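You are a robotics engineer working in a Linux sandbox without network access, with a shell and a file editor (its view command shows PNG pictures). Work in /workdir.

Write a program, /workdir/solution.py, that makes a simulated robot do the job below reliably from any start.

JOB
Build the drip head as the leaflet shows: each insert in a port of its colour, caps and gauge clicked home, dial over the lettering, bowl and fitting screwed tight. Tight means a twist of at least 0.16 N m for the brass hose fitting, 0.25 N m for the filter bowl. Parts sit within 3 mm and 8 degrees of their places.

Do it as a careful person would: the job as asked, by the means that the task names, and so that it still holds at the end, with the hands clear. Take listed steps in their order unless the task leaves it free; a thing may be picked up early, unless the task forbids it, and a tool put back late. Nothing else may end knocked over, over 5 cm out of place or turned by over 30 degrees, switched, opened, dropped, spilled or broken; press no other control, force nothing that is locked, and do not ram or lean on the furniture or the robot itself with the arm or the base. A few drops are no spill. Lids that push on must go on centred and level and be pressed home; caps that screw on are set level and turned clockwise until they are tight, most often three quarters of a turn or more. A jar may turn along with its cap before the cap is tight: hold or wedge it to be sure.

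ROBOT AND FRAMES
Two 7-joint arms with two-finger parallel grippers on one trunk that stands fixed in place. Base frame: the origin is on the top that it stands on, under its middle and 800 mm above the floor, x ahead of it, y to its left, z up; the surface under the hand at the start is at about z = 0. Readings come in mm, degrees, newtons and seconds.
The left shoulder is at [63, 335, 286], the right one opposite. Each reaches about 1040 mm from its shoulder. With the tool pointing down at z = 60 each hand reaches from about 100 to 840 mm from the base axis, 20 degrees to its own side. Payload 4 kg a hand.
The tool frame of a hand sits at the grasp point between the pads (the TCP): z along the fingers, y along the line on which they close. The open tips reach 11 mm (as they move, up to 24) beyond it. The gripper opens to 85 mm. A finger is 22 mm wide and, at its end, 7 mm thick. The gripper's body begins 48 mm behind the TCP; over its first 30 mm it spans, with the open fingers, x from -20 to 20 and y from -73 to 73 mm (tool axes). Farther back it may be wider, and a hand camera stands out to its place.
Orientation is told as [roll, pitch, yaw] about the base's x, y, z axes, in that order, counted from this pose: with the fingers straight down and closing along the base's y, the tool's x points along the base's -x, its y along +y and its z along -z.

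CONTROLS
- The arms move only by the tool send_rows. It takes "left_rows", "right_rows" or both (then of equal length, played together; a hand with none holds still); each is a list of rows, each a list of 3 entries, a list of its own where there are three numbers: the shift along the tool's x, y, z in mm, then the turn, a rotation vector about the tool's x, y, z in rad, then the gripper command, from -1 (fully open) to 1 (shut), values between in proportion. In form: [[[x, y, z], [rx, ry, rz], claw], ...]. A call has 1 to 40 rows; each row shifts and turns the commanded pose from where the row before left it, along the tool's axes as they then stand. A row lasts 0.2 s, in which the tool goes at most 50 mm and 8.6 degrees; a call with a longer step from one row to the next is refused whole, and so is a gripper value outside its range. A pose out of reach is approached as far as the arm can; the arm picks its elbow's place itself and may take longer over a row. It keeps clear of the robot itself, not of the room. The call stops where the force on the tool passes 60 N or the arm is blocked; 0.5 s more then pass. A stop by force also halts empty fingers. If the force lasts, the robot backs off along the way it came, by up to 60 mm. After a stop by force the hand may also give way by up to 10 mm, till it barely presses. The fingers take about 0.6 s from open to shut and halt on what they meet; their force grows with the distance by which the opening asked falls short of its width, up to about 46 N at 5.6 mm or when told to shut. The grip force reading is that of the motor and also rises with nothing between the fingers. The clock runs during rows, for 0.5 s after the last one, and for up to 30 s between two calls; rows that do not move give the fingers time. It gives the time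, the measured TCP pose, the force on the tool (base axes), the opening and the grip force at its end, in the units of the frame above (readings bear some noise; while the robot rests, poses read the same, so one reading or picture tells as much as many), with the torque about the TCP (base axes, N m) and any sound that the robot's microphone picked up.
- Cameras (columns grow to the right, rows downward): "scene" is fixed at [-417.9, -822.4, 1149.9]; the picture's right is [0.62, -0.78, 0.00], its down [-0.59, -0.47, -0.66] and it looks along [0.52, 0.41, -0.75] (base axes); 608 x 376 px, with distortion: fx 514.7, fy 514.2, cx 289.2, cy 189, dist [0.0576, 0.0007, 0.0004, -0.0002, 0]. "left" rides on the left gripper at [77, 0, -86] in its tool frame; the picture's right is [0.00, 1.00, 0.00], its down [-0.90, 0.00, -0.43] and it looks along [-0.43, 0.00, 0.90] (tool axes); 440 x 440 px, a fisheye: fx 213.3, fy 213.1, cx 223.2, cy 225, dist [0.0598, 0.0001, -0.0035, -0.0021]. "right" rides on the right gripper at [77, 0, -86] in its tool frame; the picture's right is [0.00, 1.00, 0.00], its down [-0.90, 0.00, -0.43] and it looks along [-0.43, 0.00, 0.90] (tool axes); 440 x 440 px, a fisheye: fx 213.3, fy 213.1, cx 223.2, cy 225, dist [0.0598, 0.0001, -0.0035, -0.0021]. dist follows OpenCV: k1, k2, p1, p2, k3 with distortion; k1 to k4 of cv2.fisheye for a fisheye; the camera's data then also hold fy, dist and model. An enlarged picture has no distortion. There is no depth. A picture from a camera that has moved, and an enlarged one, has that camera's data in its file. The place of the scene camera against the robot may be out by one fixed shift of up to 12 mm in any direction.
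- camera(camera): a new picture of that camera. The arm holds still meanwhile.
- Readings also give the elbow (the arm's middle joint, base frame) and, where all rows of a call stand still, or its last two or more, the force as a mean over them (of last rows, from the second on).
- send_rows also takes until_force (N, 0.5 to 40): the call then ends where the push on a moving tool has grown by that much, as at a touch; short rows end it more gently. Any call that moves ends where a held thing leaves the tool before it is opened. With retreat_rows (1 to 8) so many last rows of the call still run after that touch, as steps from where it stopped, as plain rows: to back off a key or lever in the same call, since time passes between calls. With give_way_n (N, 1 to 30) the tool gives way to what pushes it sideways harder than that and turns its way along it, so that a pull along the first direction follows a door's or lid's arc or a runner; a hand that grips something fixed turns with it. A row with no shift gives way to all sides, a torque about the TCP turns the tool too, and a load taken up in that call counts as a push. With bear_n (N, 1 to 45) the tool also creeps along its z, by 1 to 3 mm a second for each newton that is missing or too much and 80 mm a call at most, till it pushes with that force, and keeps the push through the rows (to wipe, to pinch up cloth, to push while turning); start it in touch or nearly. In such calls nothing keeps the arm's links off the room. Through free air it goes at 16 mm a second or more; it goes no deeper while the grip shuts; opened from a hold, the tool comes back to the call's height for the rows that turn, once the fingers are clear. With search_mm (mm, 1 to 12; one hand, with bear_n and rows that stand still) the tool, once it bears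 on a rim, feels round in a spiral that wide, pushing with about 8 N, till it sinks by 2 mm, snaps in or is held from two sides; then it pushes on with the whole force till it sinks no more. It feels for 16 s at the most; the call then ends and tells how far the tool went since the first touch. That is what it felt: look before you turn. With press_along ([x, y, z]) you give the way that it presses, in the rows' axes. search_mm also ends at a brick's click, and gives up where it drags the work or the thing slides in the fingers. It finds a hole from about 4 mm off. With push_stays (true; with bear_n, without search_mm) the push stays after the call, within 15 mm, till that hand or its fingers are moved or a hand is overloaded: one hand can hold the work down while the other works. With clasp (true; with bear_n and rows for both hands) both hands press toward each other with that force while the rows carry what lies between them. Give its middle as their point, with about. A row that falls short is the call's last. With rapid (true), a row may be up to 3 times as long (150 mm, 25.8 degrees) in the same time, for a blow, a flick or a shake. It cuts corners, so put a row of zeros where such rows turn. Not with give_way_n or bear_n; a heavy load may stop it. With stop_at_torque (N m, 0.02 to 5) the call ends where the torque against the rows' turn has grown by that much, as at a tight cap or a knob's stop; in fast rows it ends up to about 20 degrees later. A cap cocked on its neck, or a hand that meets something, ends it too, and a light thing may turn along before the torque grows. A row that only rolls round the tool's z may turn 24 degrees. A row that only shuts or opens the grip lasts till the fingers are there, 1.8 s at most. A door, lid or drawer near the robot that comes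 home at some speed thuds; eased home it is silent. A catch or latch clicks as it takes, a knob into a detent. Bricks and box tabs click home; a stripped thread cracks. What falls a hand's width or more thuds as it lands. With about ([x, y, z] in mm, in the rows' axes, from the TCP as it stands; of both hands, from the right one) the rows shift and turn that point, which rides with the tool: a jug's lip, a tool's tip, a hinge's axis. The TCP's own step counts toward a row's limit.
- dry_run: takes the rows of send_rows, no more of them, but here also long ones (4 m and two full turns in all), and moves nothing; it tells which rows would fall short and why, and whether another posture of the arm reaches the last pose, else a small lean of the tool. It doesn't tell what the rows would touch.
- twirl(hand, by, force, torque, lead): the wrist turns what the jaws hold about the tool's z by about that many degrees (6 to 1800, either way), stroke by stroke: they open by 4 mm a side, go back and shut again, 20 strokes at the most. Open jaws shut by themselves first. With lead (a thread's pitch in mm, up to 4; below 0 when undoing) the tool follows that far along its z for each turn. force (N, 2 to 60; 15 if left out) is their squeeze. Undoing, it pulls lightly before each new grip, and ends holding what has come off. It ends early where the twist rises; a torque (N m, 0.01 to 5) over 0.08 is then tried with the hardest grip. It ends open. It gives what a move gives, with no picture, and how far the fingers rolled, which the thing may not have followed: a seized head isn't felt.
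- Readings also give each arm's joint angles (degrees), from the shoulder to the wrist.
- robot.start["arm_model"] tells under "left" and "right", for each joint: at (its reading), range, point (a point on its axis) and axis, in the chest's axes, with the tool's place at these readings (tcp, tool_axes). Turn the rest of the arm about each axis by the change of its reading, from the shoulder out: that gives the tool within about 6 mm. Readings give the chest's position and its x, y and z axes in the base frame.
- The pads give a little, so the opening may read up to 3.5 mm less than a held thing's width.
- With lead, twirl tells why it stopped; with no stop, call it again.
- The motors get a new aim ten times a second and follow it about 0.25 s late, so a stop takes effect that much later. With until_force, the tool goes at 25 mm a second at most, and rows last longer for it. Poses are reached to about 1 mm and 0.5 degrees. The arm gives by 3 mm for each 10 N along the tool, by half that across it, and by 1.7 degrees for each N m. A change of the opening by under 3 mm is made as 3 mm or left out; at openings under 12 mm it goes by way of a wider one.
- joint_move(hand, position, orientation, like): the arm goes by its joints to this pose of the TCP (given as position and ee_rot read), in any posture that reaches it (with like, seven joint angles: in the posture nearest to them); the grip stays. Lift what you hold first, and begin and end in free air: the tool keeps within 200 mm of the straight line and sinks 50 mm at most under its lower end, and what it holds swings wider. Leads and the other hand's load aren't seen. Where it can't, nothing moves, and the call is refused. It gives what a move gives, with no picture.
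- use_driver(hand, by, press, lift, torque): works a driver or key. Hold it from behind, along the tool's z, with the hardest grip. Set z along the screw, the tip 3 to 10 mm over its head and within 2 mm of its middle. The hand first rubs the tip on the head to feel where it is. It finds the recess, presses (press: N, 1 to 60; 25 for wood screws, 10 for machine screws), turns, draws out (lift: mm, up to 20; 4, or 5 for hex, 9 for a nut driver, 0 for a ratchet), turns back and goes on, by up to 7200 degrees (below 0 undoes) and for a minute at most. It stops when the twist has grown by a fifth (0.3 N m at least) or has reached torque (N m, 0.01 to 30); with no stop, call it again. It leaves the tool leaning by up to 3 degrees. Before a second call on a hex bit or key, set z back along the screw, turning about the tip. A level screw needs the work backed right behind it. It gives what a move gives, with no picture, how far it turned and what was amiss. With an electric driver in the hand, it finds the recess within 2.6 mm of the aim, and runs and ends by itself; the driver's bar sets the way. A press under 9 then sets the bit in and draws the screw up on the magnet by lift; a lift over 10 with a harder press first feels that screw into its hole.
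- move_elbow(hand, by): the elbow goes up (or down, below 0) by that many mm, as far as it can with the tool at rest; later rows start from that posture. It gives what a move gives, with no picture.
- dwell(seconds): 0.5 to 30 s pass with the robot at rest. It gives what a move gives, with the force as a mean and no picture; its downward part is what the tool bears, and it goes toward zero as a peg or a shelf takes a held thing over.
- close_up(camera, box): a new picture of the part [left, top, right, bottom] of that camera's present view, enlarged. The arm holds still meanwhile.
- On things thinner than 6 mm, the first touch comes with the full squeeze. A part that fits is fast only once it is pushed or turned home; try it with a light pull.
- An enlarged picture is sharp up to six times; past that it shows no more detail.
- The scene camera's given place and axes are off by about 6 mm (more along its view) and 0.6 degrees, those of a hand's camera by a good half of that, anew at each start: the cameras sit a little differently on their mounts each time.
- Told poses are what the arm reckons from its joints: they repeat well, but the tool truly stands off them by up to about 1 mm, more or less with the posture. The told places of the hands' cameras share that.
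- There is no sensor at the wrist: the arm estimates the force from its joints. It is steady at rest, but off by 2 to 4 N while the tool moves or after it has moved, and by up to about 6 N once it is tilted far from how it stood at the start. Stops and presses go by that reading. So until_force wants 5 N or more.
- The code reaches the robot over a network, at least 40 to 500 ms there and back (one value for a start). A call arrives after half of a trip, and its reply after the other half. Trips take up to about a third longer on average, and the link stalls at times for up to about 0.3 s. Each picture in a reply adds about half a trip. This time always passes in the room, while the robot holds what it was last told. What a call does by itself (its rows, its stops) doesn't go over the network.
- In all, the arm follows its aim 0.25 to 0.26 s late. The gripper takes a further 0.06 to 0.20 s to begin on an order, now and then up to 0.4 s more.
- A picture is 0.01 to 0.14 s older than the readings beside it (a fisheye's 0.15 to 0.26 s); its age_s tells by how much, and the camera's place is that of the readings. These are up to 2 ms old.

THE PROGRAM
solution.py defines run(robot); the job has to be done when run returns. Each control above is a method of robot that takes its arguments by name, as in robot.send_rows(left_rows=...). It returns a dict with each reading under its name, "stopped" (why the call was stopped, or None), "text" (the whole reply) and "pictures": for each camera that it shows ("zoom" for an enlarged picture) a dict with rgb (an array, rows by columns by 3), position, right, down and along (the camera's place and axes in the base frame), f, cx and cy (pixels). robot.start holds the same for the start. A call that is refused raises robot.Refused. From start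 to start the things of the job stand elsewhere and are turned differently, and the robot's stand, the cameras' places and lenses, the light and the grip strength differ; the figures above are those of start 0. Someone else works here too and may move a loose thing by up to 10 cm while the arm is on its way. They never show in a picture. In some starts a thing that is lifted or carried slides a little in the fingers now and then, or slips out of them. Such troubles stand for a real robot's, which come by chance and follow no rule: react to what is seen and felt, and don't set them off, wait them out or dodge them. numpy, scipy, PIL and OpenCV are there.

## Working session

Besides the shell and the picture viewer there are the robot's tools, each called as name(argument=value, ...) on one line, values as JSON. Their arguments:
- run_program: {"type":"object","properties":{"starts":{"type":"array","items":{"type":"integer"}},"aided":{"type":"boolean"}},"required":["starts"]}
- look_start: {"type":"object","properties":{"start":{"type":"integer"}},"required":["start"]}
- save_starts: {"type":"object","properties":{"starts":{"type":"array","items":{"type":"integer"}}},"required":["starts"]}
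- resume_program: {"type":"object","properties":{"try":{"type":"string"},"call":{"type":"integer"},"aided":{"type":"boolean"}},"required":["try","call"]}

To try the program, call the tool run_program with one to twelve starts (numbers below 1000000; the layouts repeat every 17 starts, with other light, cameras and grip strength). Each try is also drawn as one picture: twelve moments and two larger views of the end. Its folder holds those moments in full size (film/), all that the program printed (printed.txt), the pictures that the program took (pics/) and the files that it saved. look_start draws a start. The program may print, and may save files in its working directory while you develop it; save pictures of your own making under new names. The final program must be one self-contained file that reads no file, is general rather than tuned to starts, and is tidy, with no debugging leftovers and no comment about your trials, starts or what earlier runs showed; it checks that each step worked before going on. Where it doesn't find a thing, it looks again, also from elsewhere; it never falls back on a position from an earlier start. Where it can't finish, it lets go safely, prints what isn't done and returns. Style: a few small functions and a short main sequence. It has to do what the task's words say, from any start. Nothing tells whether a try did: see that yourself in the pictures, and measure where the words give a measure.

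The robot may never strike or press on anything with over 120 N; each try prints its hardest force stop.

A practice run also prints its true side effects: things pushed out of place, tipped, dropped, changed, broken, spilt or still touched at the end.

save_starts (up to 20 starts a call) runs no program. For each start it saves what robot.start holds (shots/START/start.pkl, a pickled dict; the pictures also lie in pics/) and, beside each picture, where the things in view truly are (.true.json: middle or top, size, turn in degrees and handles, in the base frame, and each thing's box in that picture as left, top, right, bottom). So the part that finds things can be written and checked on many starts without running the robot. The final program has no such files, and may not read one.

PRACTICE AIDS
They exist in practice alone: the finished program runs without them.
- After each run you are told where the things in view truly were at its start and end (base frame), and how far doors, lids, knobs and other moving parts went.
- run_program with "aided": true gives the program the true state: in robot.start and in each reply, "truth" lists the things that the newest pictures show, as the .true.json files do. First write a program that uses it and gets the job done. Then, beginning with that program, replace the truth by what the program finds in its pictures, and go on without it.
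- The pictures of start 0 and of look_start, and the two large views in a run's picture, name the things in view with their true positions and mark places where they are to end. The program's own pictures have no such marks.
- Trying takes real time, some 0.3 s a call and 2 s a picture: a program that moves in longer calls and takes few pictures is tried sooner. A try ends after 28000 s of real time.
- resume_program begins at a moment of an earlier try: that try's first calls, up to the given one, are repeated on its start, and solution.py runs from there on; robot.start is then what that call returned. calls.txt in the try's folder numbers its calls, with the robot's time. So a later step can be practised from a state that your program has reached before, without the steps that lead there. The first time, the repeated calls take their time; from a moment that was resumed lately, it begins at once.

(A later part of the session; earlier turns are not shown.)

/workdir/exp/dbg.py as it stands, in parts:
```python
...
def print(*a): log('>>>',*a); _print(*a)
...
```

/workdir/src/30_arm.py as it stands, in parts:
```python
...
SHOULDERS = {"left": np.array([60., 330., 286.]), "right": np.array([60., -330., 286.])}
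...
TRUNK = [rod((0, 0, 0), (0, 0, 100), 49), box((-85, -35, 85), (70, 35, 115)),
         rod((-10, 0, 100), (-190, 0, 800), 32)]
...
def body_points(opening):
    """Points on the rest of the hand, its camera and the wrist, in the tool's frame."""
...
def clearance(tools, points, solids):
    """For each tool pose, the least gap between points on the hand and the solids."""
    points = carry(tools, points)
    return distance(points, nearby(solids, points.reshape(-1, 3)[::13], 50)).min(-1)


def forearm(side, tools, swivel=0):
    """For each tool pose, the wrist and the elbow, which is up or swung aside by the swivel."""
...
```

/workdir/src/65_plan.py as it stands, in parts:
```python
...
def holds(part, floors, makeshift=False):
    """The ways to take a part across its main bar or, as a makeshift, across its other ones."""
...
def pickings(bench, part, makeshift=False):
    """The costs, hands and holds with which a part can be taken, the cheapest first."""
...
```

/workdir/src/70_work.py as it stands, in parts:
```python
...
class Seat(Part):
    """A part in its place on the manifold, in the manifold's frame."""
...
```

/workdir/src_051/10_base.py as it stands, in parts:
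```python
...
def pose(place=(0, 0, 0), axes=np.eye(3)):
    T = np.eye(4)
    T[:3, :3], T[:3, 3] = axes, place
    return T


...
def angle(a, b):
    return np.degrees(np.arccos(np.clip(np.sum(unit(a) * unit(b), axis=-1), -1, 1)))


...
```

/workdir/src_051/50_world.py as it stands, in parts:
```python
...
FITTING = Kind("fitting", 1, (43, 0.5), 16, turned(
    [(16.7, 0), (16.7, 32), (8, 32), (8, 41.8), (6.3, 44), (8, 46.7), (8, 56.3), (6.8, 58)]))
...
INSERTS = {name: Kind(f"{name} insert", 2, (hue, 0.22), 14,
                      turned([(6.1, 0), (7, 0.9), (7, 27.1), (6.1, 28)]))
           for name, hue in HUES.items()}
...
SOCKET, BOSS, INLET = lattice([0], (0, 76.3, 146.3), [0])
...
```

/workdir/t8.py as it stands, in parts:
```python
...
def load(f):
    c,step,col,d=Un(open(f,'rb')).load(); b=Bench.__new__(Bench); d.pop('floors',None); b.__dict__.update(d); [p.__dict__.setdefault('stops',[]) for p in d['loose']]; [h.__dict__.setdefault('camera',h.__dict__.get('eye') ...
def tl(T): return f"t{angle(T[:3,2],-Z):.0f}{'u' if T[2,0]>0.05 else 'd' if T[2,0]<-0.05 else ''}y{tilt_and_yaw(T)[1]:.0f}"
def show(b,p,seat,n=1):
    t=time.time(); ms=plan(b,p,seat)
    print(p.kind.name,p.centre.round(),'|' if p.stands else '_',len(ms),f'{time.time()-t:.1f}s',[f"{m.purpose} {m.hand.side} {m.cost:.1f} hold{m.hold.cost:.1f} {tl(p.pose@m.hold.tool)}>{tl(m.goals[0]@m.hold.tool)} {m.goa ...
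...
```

```bash
cd /workdir; cat > t63.py <<'E'
from t8 import *
np.set_printoptions(suppress=True,precision=0)
b=load('runs/049_start65/state08.pkl'); p=[q for q in b.loose if q.kind is INSERTS['blue']][0]
for h in b.hands: h.failures=[]
seen=set()
for c,h,hold in pickings(b,p):
    T=p.pose@hold.tool; k=h.side[0]+tl(T)+f'w{hold.width:.0f}'
    if k not in seen and len(seen)<36:
        seen.add(k); w,e=forearm(h.side,T)
        print(k,f'{c:.1f} wrist',w,f'span {norm(w-SHOULDERS[h.side]):.0f} bend {angle(w-e,T[:3,2]):.0f} gap {clearance(T[None],body_points(28),TRUNK)[0]:.0f}',end=' ;\n' if len(seen)%2==0 else ' ; ')
E
cat > t64.py <<'E'
from t8 import *
import resource
b=load('runs/048_start67/state02.pkl'); p=[q for q in b.loose if q.kind is FITTING][0]
print(resource.getrusage(0).ru_maxrss//1000); show(b,p,Seat(FITTING,INLET)); print(resource.getrusage(0).ru_maxrss//1000,len(list(holds(p,b.floors,True))),len(body_points(20)))
E
(python3 t63.py > o0.txt 2>&1 & python3 t64.py > o1.txt 2>&1; wait); cat o0.txt o1.txt; grep -a "noway" runs/038_start14/log.txt | cut -c1-230 | head -5; python3 - <<'E'
import pickle,numpy as np
for s in (0,5,9,14,31):
    d=pickle.load(open(f'/workdir/shots/{s}/start.pkl','rb')); m=d['arm_model']['right']
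    if s==0: print(m.keys() if isinstance(m,dict) else m); print(str(m)[:900])
    print(s,d['chest position'],[j['point'] for j in m['joints'][:2]] if 'joints' in m else '')
E
```

```text
lt30dy-165w14 3.2 wrist [ 287. -305.  296.] span 675 bend 70 gap 19 ; rt40dy-180w14 3.7 wrist [ 339. -347.  272.] span 280 bend 37 gap 32 ;
rt40dy165w14 3.8 wrist [ 332. -401.  267.] span 281 bend 36 gap 35 ; lt20dy-180w14 4.2 wrist [ 241. -347.  319.] span 702 bend 79 gap 4 ;
rt40dy150w14 4.6 wrist [ 311. -451.  272.] span 279 bend 37 gap 31 ; rt40dy135w14 4.9 wrist [ 278. -494.  267.] span 273 bend 35 gap 23 ;
rt40dy-165w14 5.2 wrist [ 332. -293.  267.] span 275 bend 35 gap 25 ; lt40dy-165w14 5.3 wrist [ 332. -293.  267.] span 680 bend 74 gap 25 ;
lt30dy-150w14 5.5 wrist [ 271. -266.  296.] span 632 bend 55 gap 7 ; rt50dy135w14 5.6 wrist [ 306. -523.  232.] span 317 bend 46 gap 29 ;
lt60uy15w14 5.6 wrist [ 401. -274.  181.] span 702 bend 87 gap 36 ; lt50uy15w14 5.9 wrist [ 370. -283.  227.] span 689 bend 80 gap 31 ;
lt40uy15w14 6.5 wrist [ 332. -293.  264.] span 680 bend 74 gap 16 ; rt50uy15w14 6.8 wrist [ 370. -283.  227.] span 319 bend 46 gap 31 ;
rt40uy15w14 7.6 wrist [ 332. -293.  264.] span 275 bend 35 gap 16 ; rt40uy-45w14 7.9 wrist [ 278. -494.  264.] span 274 bend 34 gap 15 ;
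rt50uy-45w14 8.4 wrist [ 306. -523.  232.] span 317 bend 46 gap 1000 ; lt50uy30w14 23.8 wrist [ 345. -223.  227.] span 625 bend 62 gap 20 ;
lt40uy30w14 24.6 wrist [ 311. -243.  264.] span 626 bend 57 gap 13 ; rt50uy30w14 25.1 wrist [ 345. -223.  227.] span 310 bend 44 gap 20 ;
rt40uy30w14 25.7 wrist [ 311. -243.  264.] span 266 bend 33 gap 13 ; lt60uy45w14 25.8 wrist [ 329. -149.  190.] span 557 bend 57 gap 13 ;
rt60uy45w14 27.0 wrist [ 329. -149.  190.] span 338 bend 53 gap 13 ; lt50uy45w14 28.5 wrist [ 306. -172.  225.] span 562 bend 48 gap 7 ;
rt50uy45w14 29.6 wrist [ 306. -172.  225.] span 299 bend 42 gap 7 ; 94
fitting [82.  0. 17.] _ 140 25.6s ['lay right 13.4 hold1.9 t20uy3>t20uy150 [ 220. -118.]']
737 17492 187
[556 1202s 2174r]   noway 21 88 right hand would fall short: row 9, 10, 11, 12, 13, 14 (row 9: joint 6, 7 at its end (1 is at the shoulder); short by 31.0 mm and 19.0 degrees; no clear posture reaches the last pose from here)
[1360 2871s 4258r]   noway 21 0 right hand would fall short: row 9, 10, 11, 12, 13, 14 (row 9: joint 6, 7 at its end (1 is at the shoulder); short by 31.0 mm and 19.0 degrees; no clear posture reaches the last pose from here)
[2065 4382s 5947r]   noway 38 0 left hand would fall short: row 4, 5, 6 (row 4: joint 4 at its end (1 is at the shoulder); short by 71.0 mm and 4.0 degrees; another posture of the arm reaches the last pose)
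[2309 4936s 6531r]   noway 0 0 right hand would fall short: row 9, 10, 11, 12, 13, 14 (row 9: joint 6, 7 at its end (1 is at the shoulder); short by 5.0 mm and 10.0 degrees; another posture of the arm reaches the last pose)
[2336 5010s 6598r]   noway 0 0 right hand would fall short: row 9, 10, 11, 12, 13, 14 (row 9: joint 6, 7 at its end (1 is at the shoulder); short by 5.0 mm and 10.0 degrees; another posture of the arm reaches the last pose)
dict_keys(['at', 'range', 'point', 'axis', 'slides', 'tcp', 'tool_axes'])
{'at': [-21.78, 26.46, 25.29, 74.33, -11.1, 81.6, -133.65], 'range': [[-175.0, 175.0], [-126.0, 126.0], [-175.0, 175.0], [2.0, 145.0], [-175.0, 175.0], [-117.0, 117.0], [-175.0, 175.0]], 'point': [[60.0, -330.0, -128.3], [58.0, -335.0, 0.0], [142.7, -375.7, 188.4], [234.1, -406.0, 375.5], [380.9, -550.8, 343.9], [453.3, -626.5, 328.4], [453.5, -626.3, 161.0]], 'axis': [[0.0, 0.0, 1.0], [0.3711, 0.9286, 0.0], [-0.4137, 0.1653, -0.8953], [0.6906, 0.6977, -0.1903], [-0.6829, 0.7158, 0.146], [0.7235, 0.6903, 0.0001], [-0.0002, 0.0, 1.0]], 'slides': [False, False, False, False, False, False, False], 'tcp': [453.5, -626.3, 18.9], 'tool_axes': [[-1.0, -0.0001, -0.0002], [-0.0001, 1.0, 0.0], [0.0002, 0.0, -1.0]]}
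0 [0.0, -0.0, 285.9] 
5 [-0.0, 0.2, 285.8] 
9 [0.0, -0.1, 285.9] 
14 [0.1, 0.1, 285.8] 
31 [0.1, 0.2, 285.8] 
```

```bash
cd /workdir; cat src/30_arm.py; cat src/65_plan.py
```

```text
# ---------------------------------------------------------------- the robot

DOWN = turn(Y, 180)
SHOULDERS = {"left": np.array([60., 330., 286.]), "right": np.array([60., -330., 286.])}
UPPER_ARM, FOREARM, WRIST_TO_TCP = 421, 314, 310
EASY_POSTURE = [-60, 13, 0, 85, 0, 82, -30]
FULL_OPENING = 85.0
SIGHT = np.array([-0.61, 0, 0.79])  # from the hand's camera to a held part, in the tool's axes
TRUNK = [rod((0, 0, 0), (0, 0, 100), 49), box((-85, -35, 85), (70, 35, 115)),
         rod((-10, 0, 100), (-190, 0, 800), 32)]
TRUNK += [rod(s * FLAT, s + (0, 0, 50), 49) for s in SHOULDERS.values()]
TRUNK += [rod(s - (0, 0, 60), s + (0, 0, 50), 66) for s in SHOULDERS.values()]


def tip_reach(opening):
    """How far the finger tips stand out beyond the TCP."""
    return np.sqrt(57.15 ** 2 - (opening / 2 - 5.5) ** 2) - 33.15


def finger_points(opening):
    """Points on the two fingers, in the tool's frame."""
    inner, tip = opening / 2, tip_reach(opening)
    one = np.vstack([lattice(np.linspace(-11, 11, 5), (inner, inner + 7), [tip]),
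                     lattice((-11, 0, 11), (inner, inner + 7), tip - np.array([9, 18, 28, 37])),
                     lattice((-8, 8), [inner + 13], tip - np.array([7, 17, 27, 37]))])
    return np.vstack([one, one * (1, -1, 1)])


def finger_solids(opening):
    """The fingers, their links and the palm as boxes that hide what is behind them."""
    inner, tip = opening / 2, tip_reach(opening)
    one = [box((-11.5, inner - 0.3, tip - 38), (11.5, inner + 8, tip + 0.5)),
           box((-9, inner, tip - 38), (9, inner + 14, tip - 5)),
           box((-18, inner - 2, tip - 100), (18, inner + 33, tip - 37))]
    return one + placed(turn(Z, 180), one) + [box((-21, -42, -100), (21, 42, -47))]


def body_points(opening):
    """Points on the rest of the hand, its camera and the wrist, in the tool's frame."""
    inner, tip = opening / 2, tip_reach(opening)
    knuckle, hinge = np.array([inner + 32, tip - 45]), np.array([62 + inner / 4, tip - 95])
    link = [(x, side * y, z) for y, z in np.linspace(knuckle, hinge, 5)
            for x in (-17, 0, 17) for side in (-1, 1)]
    ring = np.radians(np.arange(0, 360, 30))
    profile = (38, 100), (38, 130), (39, 165), (39, 200), (42, 240), (55, 280), (58, 325)
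    wrist = [(r * np.cos(a), r * np.sin(a), -z) for a in ring for r, z in profile]
    return np.vstack([link, wrist,
                      lattice((-14, 14), (-inner - 16, -inner, inner, inner + 16), [tip - 42]),
                      lattice((-20, 20), (-28, -10, 10, 28), (-48, -65, -82)),
                      lattice([63], (-13, 0, 13), [-93]), lattice([85], (-13, 0, 13), [-83]),
                      lattice([98], (-13, 0, 13), [-106]),
                      lattice((-54, -32), (-16, 0, 16), (-83, -119)),
                      lattice((50, 77), (-45, -22, 0, 22, 45), (-130, -168))])


def clearance(tools, points, solids):
    """For each tool pose, the least gap between points on the hand and the solids."""
    points = carry(tools, points)
    return distance(points, nearby(solids, points.reshape(-1, 3)[::13], 50)).min(-1)


def forearm(side, tools, swivel=0):
    """For each tool pose, the wrist and the elbow, which is up or swung aside by the swivel."""
    shoulder, wrist = SHOULDERS[side], tools[..., :3, 3] - WRIST_TO_TCP * tools[..., :3, 2]
    out, span = unit(wrist - shoulder), norm(wrist - shoulder, axis=-1, keepdims=True)
    middle = (span ** 2 + UPPER_ARM ** 2 - FOREARM ** 2) / (2 * span)
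    rise = np.sqrt(np.maximum(UPPER_ARM ** 2 - middle ** 2, 0))
    aside = unit(np.cross(out, Z))
    up = unit(np.cross(aside, out) + np.tan(np.radians(swivel)) * aside)
    return wrist, shoulder + middle * out + rise * up


def forearm_gap(side, tools, solids, swivels=(-35, 0, 35)):
    """For each tool pose, the least gap between the forearm and the solids."""
    points = np.vstack([np.linspace(*forearm(side, tools, swivel), 7) for swivel in swivels])
    return distance(points, nearby(solids, points[:3], 150)).min(0) - 50


def strain(side, tools):
    """For each tool pose, how near the arm comes to its limits: 0 at ease, 1 at a limit."""
    wrist, elbow = forearm(side, tools)
    out = wrist - SHOULDERS[side]
    span, behind = norm(out, axis=-1), -out[..., 0] / 60 - 0.5
    roll = angle(tools[..., :3, 1], np.cross(out, Z))
    return np.max([(300 - span) / 50, (span - 660) / 66, behind, (roll - 145) / 30,
                   (angle(wrist - elbow, tools[..., :3, 2]) - 85) / 27, 0 * span], axis=0)


def tilt_and_yaw(tool):
    """The inverse of `tool_pose`."""
    tilt = swing(-Z, tool[:3, 2])
    return rotvec(tilt), rotvec(tilt.T @ pose(axes=tool[:3, :3]) @ DOWN)[2]


def tool_pose(place, yaw=0.0, tilt=(0, 0, 0)):
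    """The tool pointing down, turned by the yaw and then tilted by a rotation vector."""
    return pose(place) @ turn(tilt) @ turn(Z, yaw) @ DOWN


def camera_pose(picture):
    u, _, v = np.linalg.svd(np.column_stack([picture[axis] for axis in ("right", "down", "along")]))
    return pose(picture["position"], u @ v)


class Hand:
    """One arm: its commanded pose, its last readings and its camera's correction."""

    def __init__(self, robot, side):
        self.robot, self.side = robot, side
        self.asked = FULL_OPENING
        self.mount = np.eye(4)
        self.load = np.zeros((0, 3))
        self.failures = []
        self.bearing = self.clicked = False
        self.aim = np.eye(4)
        self.note(robot.start)
        self.lens = robot.start["pictures"][side]
        self.camera = inv(self.pose) @ camera_pose(self.lens)

    def note(self, reply, touching=False):
        """Takes in a reply; the aim follows the arm where the two have parted."""
        self.reply = reply
        self.clicked |= "snap" in reply.get("heard", "")
        angles = Rotation.from_euler("xyz", self.read("ee_rot"), degrees=True)
        self.pose = pose(self.read("position"), angles.as_matrix()) @ DOWN
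        off = inv(self.aim) @ self.pose
        parted = norm(off[:3, 3]) > 2.0 or norm(rotvec(off)) > 1.2
        if reply["stopped"] or (parted and not touching):
            self.aim = self.pose
        return reply

    def read(self, name):
        return np.array(self.reply[f"{self.side}_{name}"], float)

    def rows(self, path, step, step_turn=8.0, step_down=16.0):
        """The rows that lead from the present aim through the poses."""
        rows, now = [], self.aim
        for goal in path:
            leg = inv(now) @ goal
            spin = rotvec(leg)
            count = 1 + int(max(norm(leg[:3, 3]) / step, norm(spin) / step_turn,
                                (now - goal)[2, 3] / step_down))
            for k in range(count):
                shift = turn(spin, k / count)[:3, :3].T @ leg[:3, 3] / count
                rows.append([shift.tolist(), np.radians(spin / count).tolist(),
                             1 - 2 * self.asked / FULL_OPENING])
            now = goal
        return rows

    def send(self, path, step=40.0, touching=False, **options):
        """Moves through the poses; tells why the move stopped early, if it did."""
        rows, self.aim = self.rows(path, step), path[-1]
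        for first in range(0, len(rows), 40):
            reply = self.robot.send_rows(**{f"{self.side}_rows": rows[first:first + 40]}, **options)
            if reply["stopped"]:
                break
        return self.note(reply, touching)["stopped"]

    def move(self, *path, step=40.0):
        """Moves through free air."""
        stopped = self.send(path + path[-1:], step)
        if stopped and "left the tool" in stopped and not len(self.load):
            stopped = self.send(path + path[-1:], step)
        if stopped:
            raise Trouble(f"the {self.side} arm was stopped: {stopped}")

    def settle(self, goal):
        """Moves to a pose and makes up for what the arm lags behind its aim."""
        self.move(goal, step=15)
        for _ in range(2):
            miss = goal[:3, 3] - self.pose[:3, 3]
            if norm(miss[:2]) > 0.4:
                self.move(pose(miss) @ self.aim)

    def feel(self, shift, force=7):
        """Moves slowly until it touches something; tells whether it did."""
        stopped = self.send([pose(shift) @ self.aim] * 2, step=4, until_force=force)
        if stopped and "left the tool" in stopped and len(self.load):
            raise Trouble(f"the part slipped out of the {self.side} hand")
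        return bool(stopped)

    def grip(self, opening):
        """Drives the fingers to an opening; tells the one at which they stop."""
        self.asked = float(np.clip(opening, 0, FULL_OPENING))
        self.send([self.aim], touching=True)
        return self.read("opening")

    def reaches(self, path):
        rows = self.rows(path, 4000, 170, 4000)
        return "fall short" not in self.robot.dry_run(**{f"{self.side}_rows": rows})["text"]

    def look(self, points):
        """An enlarged picture that takes in the points."""
        local = carry(inv(self.pose @ self.camera @ self.mount), points)
        bent = np.radians(angle(local, Z))[:, None]
        bent *= 1 + self.lens["dist"][0] * bent ** 2
        pixels = self.lens["f"] * bent * unit(local[:, :2]) + (self.lens["cx"], self.lens["cy"])
        size = len(self.lens["rgb"])
        half = np.clip(np.ptp(pixels, axis=0).max() / 2, size / 12, size / 3)
        middle = np.clip((pixels.min(0) + pixels.max(0)) / 2, half, size - half)
        bounds = np.concatenate([middle - half, middle + half]).round().astype(int)
        reply = self.robot.close_up(camera=self.side, box=bounds.tolist())
        return View(reply["pictures"]["zoom"], self)

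    @property
    def twisted(self):
        """Whether the arm has drifted into a posture that leaves its joints little room."""
        return (abs(self.read("joint angles")[[0, 2, 4]]) > (135, 95, 125)).any()

    def raise_elbow(self):
        """Brings the elbow back up if the arm has let it sink."""
        sunk = forearm(self.side, self.pose)[1][2] - self.read("elbow")[2]
        if sunk > 25:
            with contextlib.suppress(self.robot.Refused):
                self.note(self.robot.move_elbow(hand=self.side, by=sunk))

    def unwind(self, place, yaw):
        """Goes by the joints to a pose in free air, in the arm's easy posture."""
        for _ in range(6):
            with contextlib.suppress(self.robot.Refused):
                self.note(self.robot.joint_move(hand=self.side, position=place,
                                                orientation=[0, 0, yaw], like=EASY_POSTURE))
                self.aim = self.pose
                return

    def escape(self, yaw, solids):
        """Gets the hand up high: straight up as far as it goes, and from free air by the joints."""
        self.feel((370 - self.aim[2, 3]) * Z, 12)
        tip, foot = self.pose[:3, 3], SHOULDERS[self.side] * FLAT
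        if tip[2] < 300 and distance(tip - 50 * Z, solids) > 30:
            out = np.maximum(tip * FLAT - foot, (200, -np.inf, 0))
            self.unwind((foot + 400 * unit(out) + 370 * Z).tolist(), yaw)

    def solids(self):
        """The arm as an obstacle to the other one."""
        tip, elbow = self.pose[:3, 3], self.read("elbow")
        wrist = tip - WRIST_TO_TCP * self.pose[:3, 2]
        return [rod(SHOULDERS[self.side], elbow, 55), rod(elbow, wrist, 55), rod(wrist, tip, 90)]

    def crossings(self, start, goal, height, bulge):
        """Ways between two poses at a height, round the shoulder; the least wound one first."""
        shoulder = SHOULDERS[self.side]
        ends = np.array([start[:3, 3], goal[:3, 3]]) - shoulder
        radius, bearing = np.hypot(*ends.T[:2]), compass(ends)
        (tilt0, yaw0), (tilt1, yaw1) = tilt_and_yaw(start), tilt_and_yaw(goal)
        sense = 1 if self.side == "left" else -1
        wound = sense * self.read("joint angles")[[4, 6]].sum() + bearing[1] - bearing[0]
        spin = (yaw1 - yaw0 + 180) % 360 - 180
        for spin in sorted((spin, spin - 360, spin + 360), key=lambda s: abs(wound - s))[:2]:
            path = []
            for t in np.linspace(0, 1, 9):
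                place = (1 - t) * ends[0] + t * ends[1] + bulge * np.sin(np.pi * t) * X
                place[:2] *= max(1, min(*radius, 260) / np.hypot(*place[:2]))
                place += shoulder
                place[2] = max(place[2], height)
                path.append(tool_pose(place, yaw0 + t * spin, (1 - t) * tilt0 + t * tilt1))
            yield [start, *path, goal]

    def gaps(self, path, solids):
        """For each leg of a path, the least gap between the arm, with its load, and the solids."""
        tools = np.array([pose((1 - t) * a[:3, 3] + t * b[:3, 3], b[:3, :3])
                          for a, b in zip(path, path[1:]) for t in np.arange(1, 7) / 6])
        points = np.vstack([finger_points(self.asked)[::4], body_points(self.asked), self.load])
        gaps = np.minimum(clearance(tools, points, solids), forearm_gap(self.side, tools, solids))
        return gaps.reshape(-1, 6).min(1)

    def outlet(self, tool, solids):
        """The tool pose or, under an overhang, one beside it from which the hand can rise."""
        def keeps_off(aside, group, room):
            path = [tool, tool, aside, raised(aside, rise / 2), raised(aside, rise)]
            now, *later = self.gaps(path, group)
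            return min(later) > min(now, room) - 1

        rise, shifts = max(290 - tool[2, 3], 0), patch(120, 30)
        asides = np.array([pose(shift) @ tool for shift in shifts])
        costs = norm(shifts, axis=1) * (1 + 2 * strain(self.side, asides) ** 4)
        for (wide, room), aside in itertools.product([(30, 10), (4, 4)], asides[np.argsort(costs)]):
            if keeps_off(aside, TRUNK, wide) and keeps_off(aside, solids, room):
                return aside
        return tool

    def travel(self, goal, solids, then=()):
        """Goes over the solids to a pose, if those in `then` are in reach from there.

        Roomy ways are preferred to tight ones, and low ones to high ones. Tells whether it arrived.
        """
        self.raise_elbow()
        first, last = self.outlet(self.aim, solids), self.outlet(goal, solids)
        start = min(self.gaps([first, first], solids).min(), 2) - 2
        heights = np.unique(np.maximum(min(self.aim[2, 3], goal[2, 3]), (0, 150, 200, 260, 340)))
        rooms = (12, np.inf), (5, 12)
        for (least, most), height, bulge in itertools.product(rooms, heights, (0, 70)):
            for path in self.crossings(first, last, height, bulge):
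                up, *across, down, aside = self.gaps(path + [goal], solids)
                across.extend(forearm_gap(self.side, np.array(path[2:-1]), solids, (-65, 65)))
                if (up > start and least < min(across) <= most and min(down, aside) > 0
                        and self.reaches([*path, goal, *then])):
                    self.follow([*path, goal])
                    return np.allclose(self.aim, goal, atol=(0.04, 0.04, 0.04, 5))
        return False

    def follow(self, path):
        """Moves along a way; the elbow is raised at its end, and before the wrist goes low."""
        low = forearm(self.side, path[-1])[0][2] < 330
        for stretch in (path[:-2], path[-2:]) if low else [path]:
            self.move(*stretch)
            self.raise_elbow()

    def wariness(self, tools):
        """For each tool pose, how much it is like those in which the hand has had trouble."""
        apart = norm(tools[:, None] - np.reshape(self.failures, (-1, 4, 4)), axis=2)
        alike = apart < (0.6, 0.6, 0.4, 40)
        return (alike[..., 3] + 3 * alike.all(-1)).sum(1)


# ---------------------------------------------------------------- choosing how to move a part

HOVER = 70
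HEADINGS = range(0, 360, 15)
# A lying gauge may be stood in its socket back to front; then it costs a move to turn it about.
ABOUT = np.array([0, 5])


class Hold:
    """The tool's pose in a part's frame, the width between the pads, and the room on the way in."""

    def __init__(self, tool, width, room, cost):
        self.tool, self.width, self.room, self.cost = tool, width, room, cost

    def fits(self, kind):
        """Whether the tool is near enough to the part's axis to fit the part from this hold."""
        return abs(self.tool[2, 2]) > np.cos(np.radians(3 if kind in (FITTING, BOWL) else 43))


class Move:
    """One hand's way to take a part, and the poses in which it can let go of it, the best first."""

    def __init__(self, hand, hold, purpose, goals, costs):
        self.hand, self.hold, self.purpose, self.cost = hand, hold, purpose, costs.min()
        self.goals = goals[np.argsort(costs)[:np.isfinite(costs).sum()]]
        self.source = self.grasp = None


def upright(tools):
    return (tools[..., 2, 2] < -0.45) & (abs(tools[..., 2, 1]) < 0.4)


def off_floor(tools, tips, floors):
    """The tool poses, lifted along their pads till the finger tips clear the floor."""
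    points = carry(tools, tips)
    depths = ground(points.reshape(-1, 3), floors).reshape(points.shape) - points
    up = Z - tools[0, :3, 1] * tools[0, 2, 1]
    return [pose(up / up[2] * max(0, depth + 1.5)) @ tool
            for tool, depth in zip(tools, depths[..., 2].max(1))]


def looseness(line):
    """How poor a hold is whose line of touch has these points, 1 mm apart, told from the tips."""
    x, _, depth = -line.T
    length = np.sum((abs(x) < 10.5) & (depth > 0.5))
    if length < 5 or depth[abs(x) < 20].max() > 38:
        return np.inf
    return max(0, 2 - length / 10, 5 - length / 2) + abs(x.mean()) / 20


def bar_holds(part, bar, headings, offsets, floors):
    """The ways to take a part across one of its bars, each as deep as the floor allows."""
    frame, half, width = part.pose @ bar[0], *bar[1:]
    line, tip = carry(frame, np.arange(0.5 - half, half)[:, None] * Z), tip_reach(width)
    tips = np.vstack([rectangle(11, width / 2 + out, [tip]) for out in (0, 14)])
    places = frame @ np.array([pose(offset) for offset in offsets])
    rooms = [room for room in (7, 3.5) if width + 2 * room < FULL_OPENING]
    for (heading, extra), lean in itertools.product(headings, range(0, 360, 10)):
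        centred = turn(Z, heading) @ turn(Y, lean) @ DOWN @ pose((10 - tip) * Z)
        for tool in off_floor(places @ centred, tips, floors) if upright(frame @ centred) else ():
            end_on = abs(tool[:3, :3] @ SIGHT @ part.pose[:3, 2]) > 0.97
            cost = looseness(carry(inv(tool), line) - tip * Z) + extra + 2 * end_on
            if cost < np.inf:
                yield from (Hold(inv(part.pose) @ tool, width, room, cost) for room in rooms)


def holds(part, floors, makeshift=False):
    """The ways to take a part across its main bar or, as a makeshift, across its other ones."""
    main, *others = part.kind.bars
    if part.kind is SEAL:
        leans = (-21, -14, 14, 21) if makeshift else (0, -7, 7)
        for yaw, lean in itertools.product(HEADINGS, leans):
            tool = tool_pose((0, 0, 0), yaw) @ turn(Y, lean) @ pose(-tip_reach(46) * Z)
            yield Hold(tool, 26, 19, abs(lean) / 10)
    elif makeshift:
        skews = [(end + skew, 1 + abs(skew) / 4) for end in (0, 180) for skew in range(-24, 25, 12)]
        for bar in others:
            yield from bar_holds(part, bar, skews, patch(12, 3)[:, [0, 2, 1]], floors)
    else:
        offsets = np.linspace(-main[1] * Z, main[1] * Z, 7)
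        yield from bar_holds(part, main, [(heading, 0) for heading in HEADINGS], offsets, floors)


def effort(hand, tools):
    """For each tool pose, how awkward it is for an arm; infinite if it is out of the question."""
    stages = tools, tools @ pose(-HOVER * Z), raised(tools, 60)
    load = np.max([strain(hand.side, stage) for stage in stages], axis=0)
    cost = 2 * load ** 2 + 2 * (1 + tools[:, 2, 2]) + 2 * abs(tools[:, 2, 1])
    return np.where((load < 1) & upright(tools), cost, np.inf)


def risk(tools, width, room, obstacles, floors, own=()):
    """For each tool pose, how near the hand comes to things as it opens or shuts and leaves."""
    opening = width + 2 * room
    opened, body = finger_points(opening), body_points(opening)
    fingers = np.vstack([finger_points(width), opened, opened - 35 * Z])
    outer = body[norm(body[:, :2], axis=1) > 50]
    body = np.vstack([body, *[outer - back * Z for back in np.linspace(0, HOVER, 4)[1:]]])
    near = np.minimum(clearance(tools, fingers, obstacles), clearance(tools, opened, own))
    near[clearance(tools, finger_points(opening + 3), floors) < 0.2] = -1
    far = np.minimum(clearance(tools, body, obstacles + floors),
                     clearance(raised(tools, 50), body[::2], obstacles))
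    costs = 4 * np.exp(-near.clip(0) / 3) + 3 * np.exp(-far.clip(0) / 10)
    return np.where((near > -1) & (far > 3), costs + (near < 1) * (20 - 4 * near), np.inf)


def pickings(bench, part, makeshift=False):
    """The costs, hands and holds with which a part can be taken, the cheapest first."""
    options, found = list(holds(part, bench.floors, makeshift)), []
    for width, room in {(hold.width, hold.room) for hold in options}:
        alike = [hold for hold in options if (hold.width, hold.room) == (width, room)]
        tools = part.pose @ np.array([hold.tool for hold in alike])
        costs = risk(tools, width, room, bench.obstacles(part), bench.floors, part.solids)
        costs += [hold.cost for hold in alike] + np.clip(-3 * tools[:, 2, 0] - 1, 0, 1)
        for hand in bench.hands:
            far = norm(hand.aim[:3, 3] - part.centre) > 400
            totals = costs + effort(hand, tools) + hand.wariness(tools) + 0.3 * far
            totals[forearm_gap(hand.side, tools, bench.scenery) < 5] = np.inf
            found += [(total, hand, hold) for total, hold in zip(totals, alike) if total < np.inf]
    hard = bench.doubts(part) or all(total > 6 for total, _, _ in found)
    if not makeshift and (hard or part.kind is GAUGE and not part.stands):
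        found += pickings(bench, part, True)
    return sorted(found, key=lambda option: option[0])


def placings(bench, hand, part, hold, goals, extras=0):
    """What it costs to let go of a part at each of the goals; only the easier ones are weighed."""
    tools = goals @ hold.tool
    costs = effort(hand, tools) + extras
    costs[forearm_gap(hand.side, tools, bench.scenery) < 5] = np.inf
    easy = np.argsort(costs)[:min(np.isfinite(costs).sum(), 60)]
    risks = np.full(len(goals), np.inf)
    if len(easy):
        risks[easy] = risk(tools[easy], hold.width, hold.room, bench.obstacles(part), bench.floors)
    return costs + risks


def plumb_effort(bench, kind, spots, seat):
    """For each spot, how awkward it is for the better arm to point down there and at the seat."""
    places = np.array([pose(spot + kind.middle * Z) for spot in [*spots, seat]])
    efforts = np.min([[effort(hand, places @ turn(Z, yaw) @ DOWN) for hand in bench.hands]
                      for yaw in ALL_ROUND], axis=0)
    return (efforts[:, :-1] + efforts[:, -1:]).min(0).clip(0, 8)


def free_spots(bench, part, seat):
    """A few level places with room round them, from which the seat is easy to reach."""
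    floors, obstacles = bench.floors, bench.obstacles(part)
    board, rails = placed(bench.origin, [BOARD, RAILS])
    size = max(part.kind.radius, part.kind.height / 2)
    spots = carry(bench.origin, lattice(range(-210, 100, 10), range(-450, 450, 15), [0]))
    spots, rim = ground(spots, floors), circle(size + 4, 0, size / 2)[0]
    level = np.all([ground(spots + point, floors)[:, 2] == spots[:, 2] for point in rim], axis=0)
    spots = spots[level & (spots[:, 2] < 20)]
    room = distance(spots + 15 * Z, obstacles + [rails])
    room = np.where(spots[:, 2] > 1, room, np.minimum(room, distance(spots, [board]))) - size
    headroom = np.min([distance(spots + height * Z, obstacles) for height in (180, 260)], axis=0)
    way = norm(spots - part.centre, axis=1) + norm(spots - seat, axis=1)
    merits = 400 + np.minimum(room, 50) + np.minimum(headroom, 110) - way / 8
    merits -= 15 * plumb_effort(bench, part.kind, spots, seat)
    return spots[peaks(spots, (room > 22) * merits, 6, 70)]


def prospects(bench, part, rest, goals, seats):
    """For each pose in which a part can be laid down, what it then costs to bring it upright."""
    ways, costs, on_rim = {}, np.full(len(goals), np.inf), rest[2, 2] > 0.1
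    for hold in sorted(holds(Part(part.kind, rest), [TABLE], on_rim), key=lambda hold: hold.cost):
        useful = hold.fits(GAUGE) if part.kind is GAUGE else True
        if useful and upright(hold.tool) and abs((rest @ hold.tool)[2, 1]) < 0.1:
            ways.setdefault(tuple(hold.tool[:3, :3].round(1).ravel()), hold)
    for hand, hold in itertools.product(bench.hands, ways.values()):
        then = placings(bench, hand, part, hold, seats, ABOUT).min() if part.kind is GAUGE else 0
        then += hold.cost * on_rim
        costs = np.minimum(costs, placings(bench, hand, part, hold, goals, then))
    return np.minimum(costs, 15) + 5 * on_rim


def destinations(bench, part, seat):
    """Where a part may go next, with what that costs later: into its seat, on its foot or side."""
    def detour(goals):
        places = goals[:, :3, 3]
        way = norm(places - part.centre, axis=1) + norm(places - place[:3, 3], axis=1)
        again = sum(4 + 3 * (norm((places - stop) * FLAT, axis=1) < 60) for stop in part.stops)
        return way / 400 + again

    kind, place = part.kind, bench.manifold @ seat.at(seat.release)
    turns = np.array([turn(Z, heading) @ end for heading in HEADINGS for end in kind.ends])
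    seats = place @ (turns[::len(turns) // 2] if kind is GAUGE else turns)
    if kind is seat.kind:
        yield "seat", seats, 0 if kind is not GAUGE else (0, np.inf) if part.stands else ABOUT
    spots = free_spots(bench, part, place[:3, 3])
    if not len(spots):
        return
    if kind is not GAUGE:
        goals = np.concatenate([pose(spot) @ turns for spot in spots])
        later = plumb_effort(bench, kind, spots, place[:3, 3]).repeat(len(turns))
        yield "stand", goals, 5 + detour(goals) + later
    rolls = (0, 180) if kind is GAUGE else () if part.stands else (0,)
    for rest in [group[0] @ turn(Z, roll) for group in kind.rests()[1:] for roll in rolls]:
        goals = np.array([pose(spot) @ turn(Z, yaw) @ rest for spot in spots for yaw in HEADINGS])
        later = prospects(bench, part, rest, goals, seats)
        yield "lay", goals, 9 + len(part.stops) + detour(goals) + later


def plan(bench, part, seat):
    """The moves that bring a part nearer to its seat, the best first."""
    def settled(bound):
        return len(moves) > 20 and min(move.cost for move in moves) < bound

    picks, moves = pickings(bench, part), []
    marks = [(0, 0, 0), (0, 0, 30), (30 * (part.kind is GAUGE), 0, 0)]
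    for purpose, goals, extras in destinations(bench, part, seat):
        known = {}
        for cost, hand, hold in picks:
            if settled(cost + np.min(extras)):
                break
            if purpose != "seat" or hold.fits(part.kind):
                key = hand, *np.round(carry(inv(hold.tool), marks).ravel() / 2)
                if key not in known:
                    known[key] = placings(bench, hand, part, hold, goals, extras)
                if known[key].min() < np.inf:
                    moves.append(Move(hand, hold, purpose, goals, cost + known[key]))
        if settled(np.min(extras) + 5):
            break
    return sorted(moves, key=lambda move: move.cost)
```

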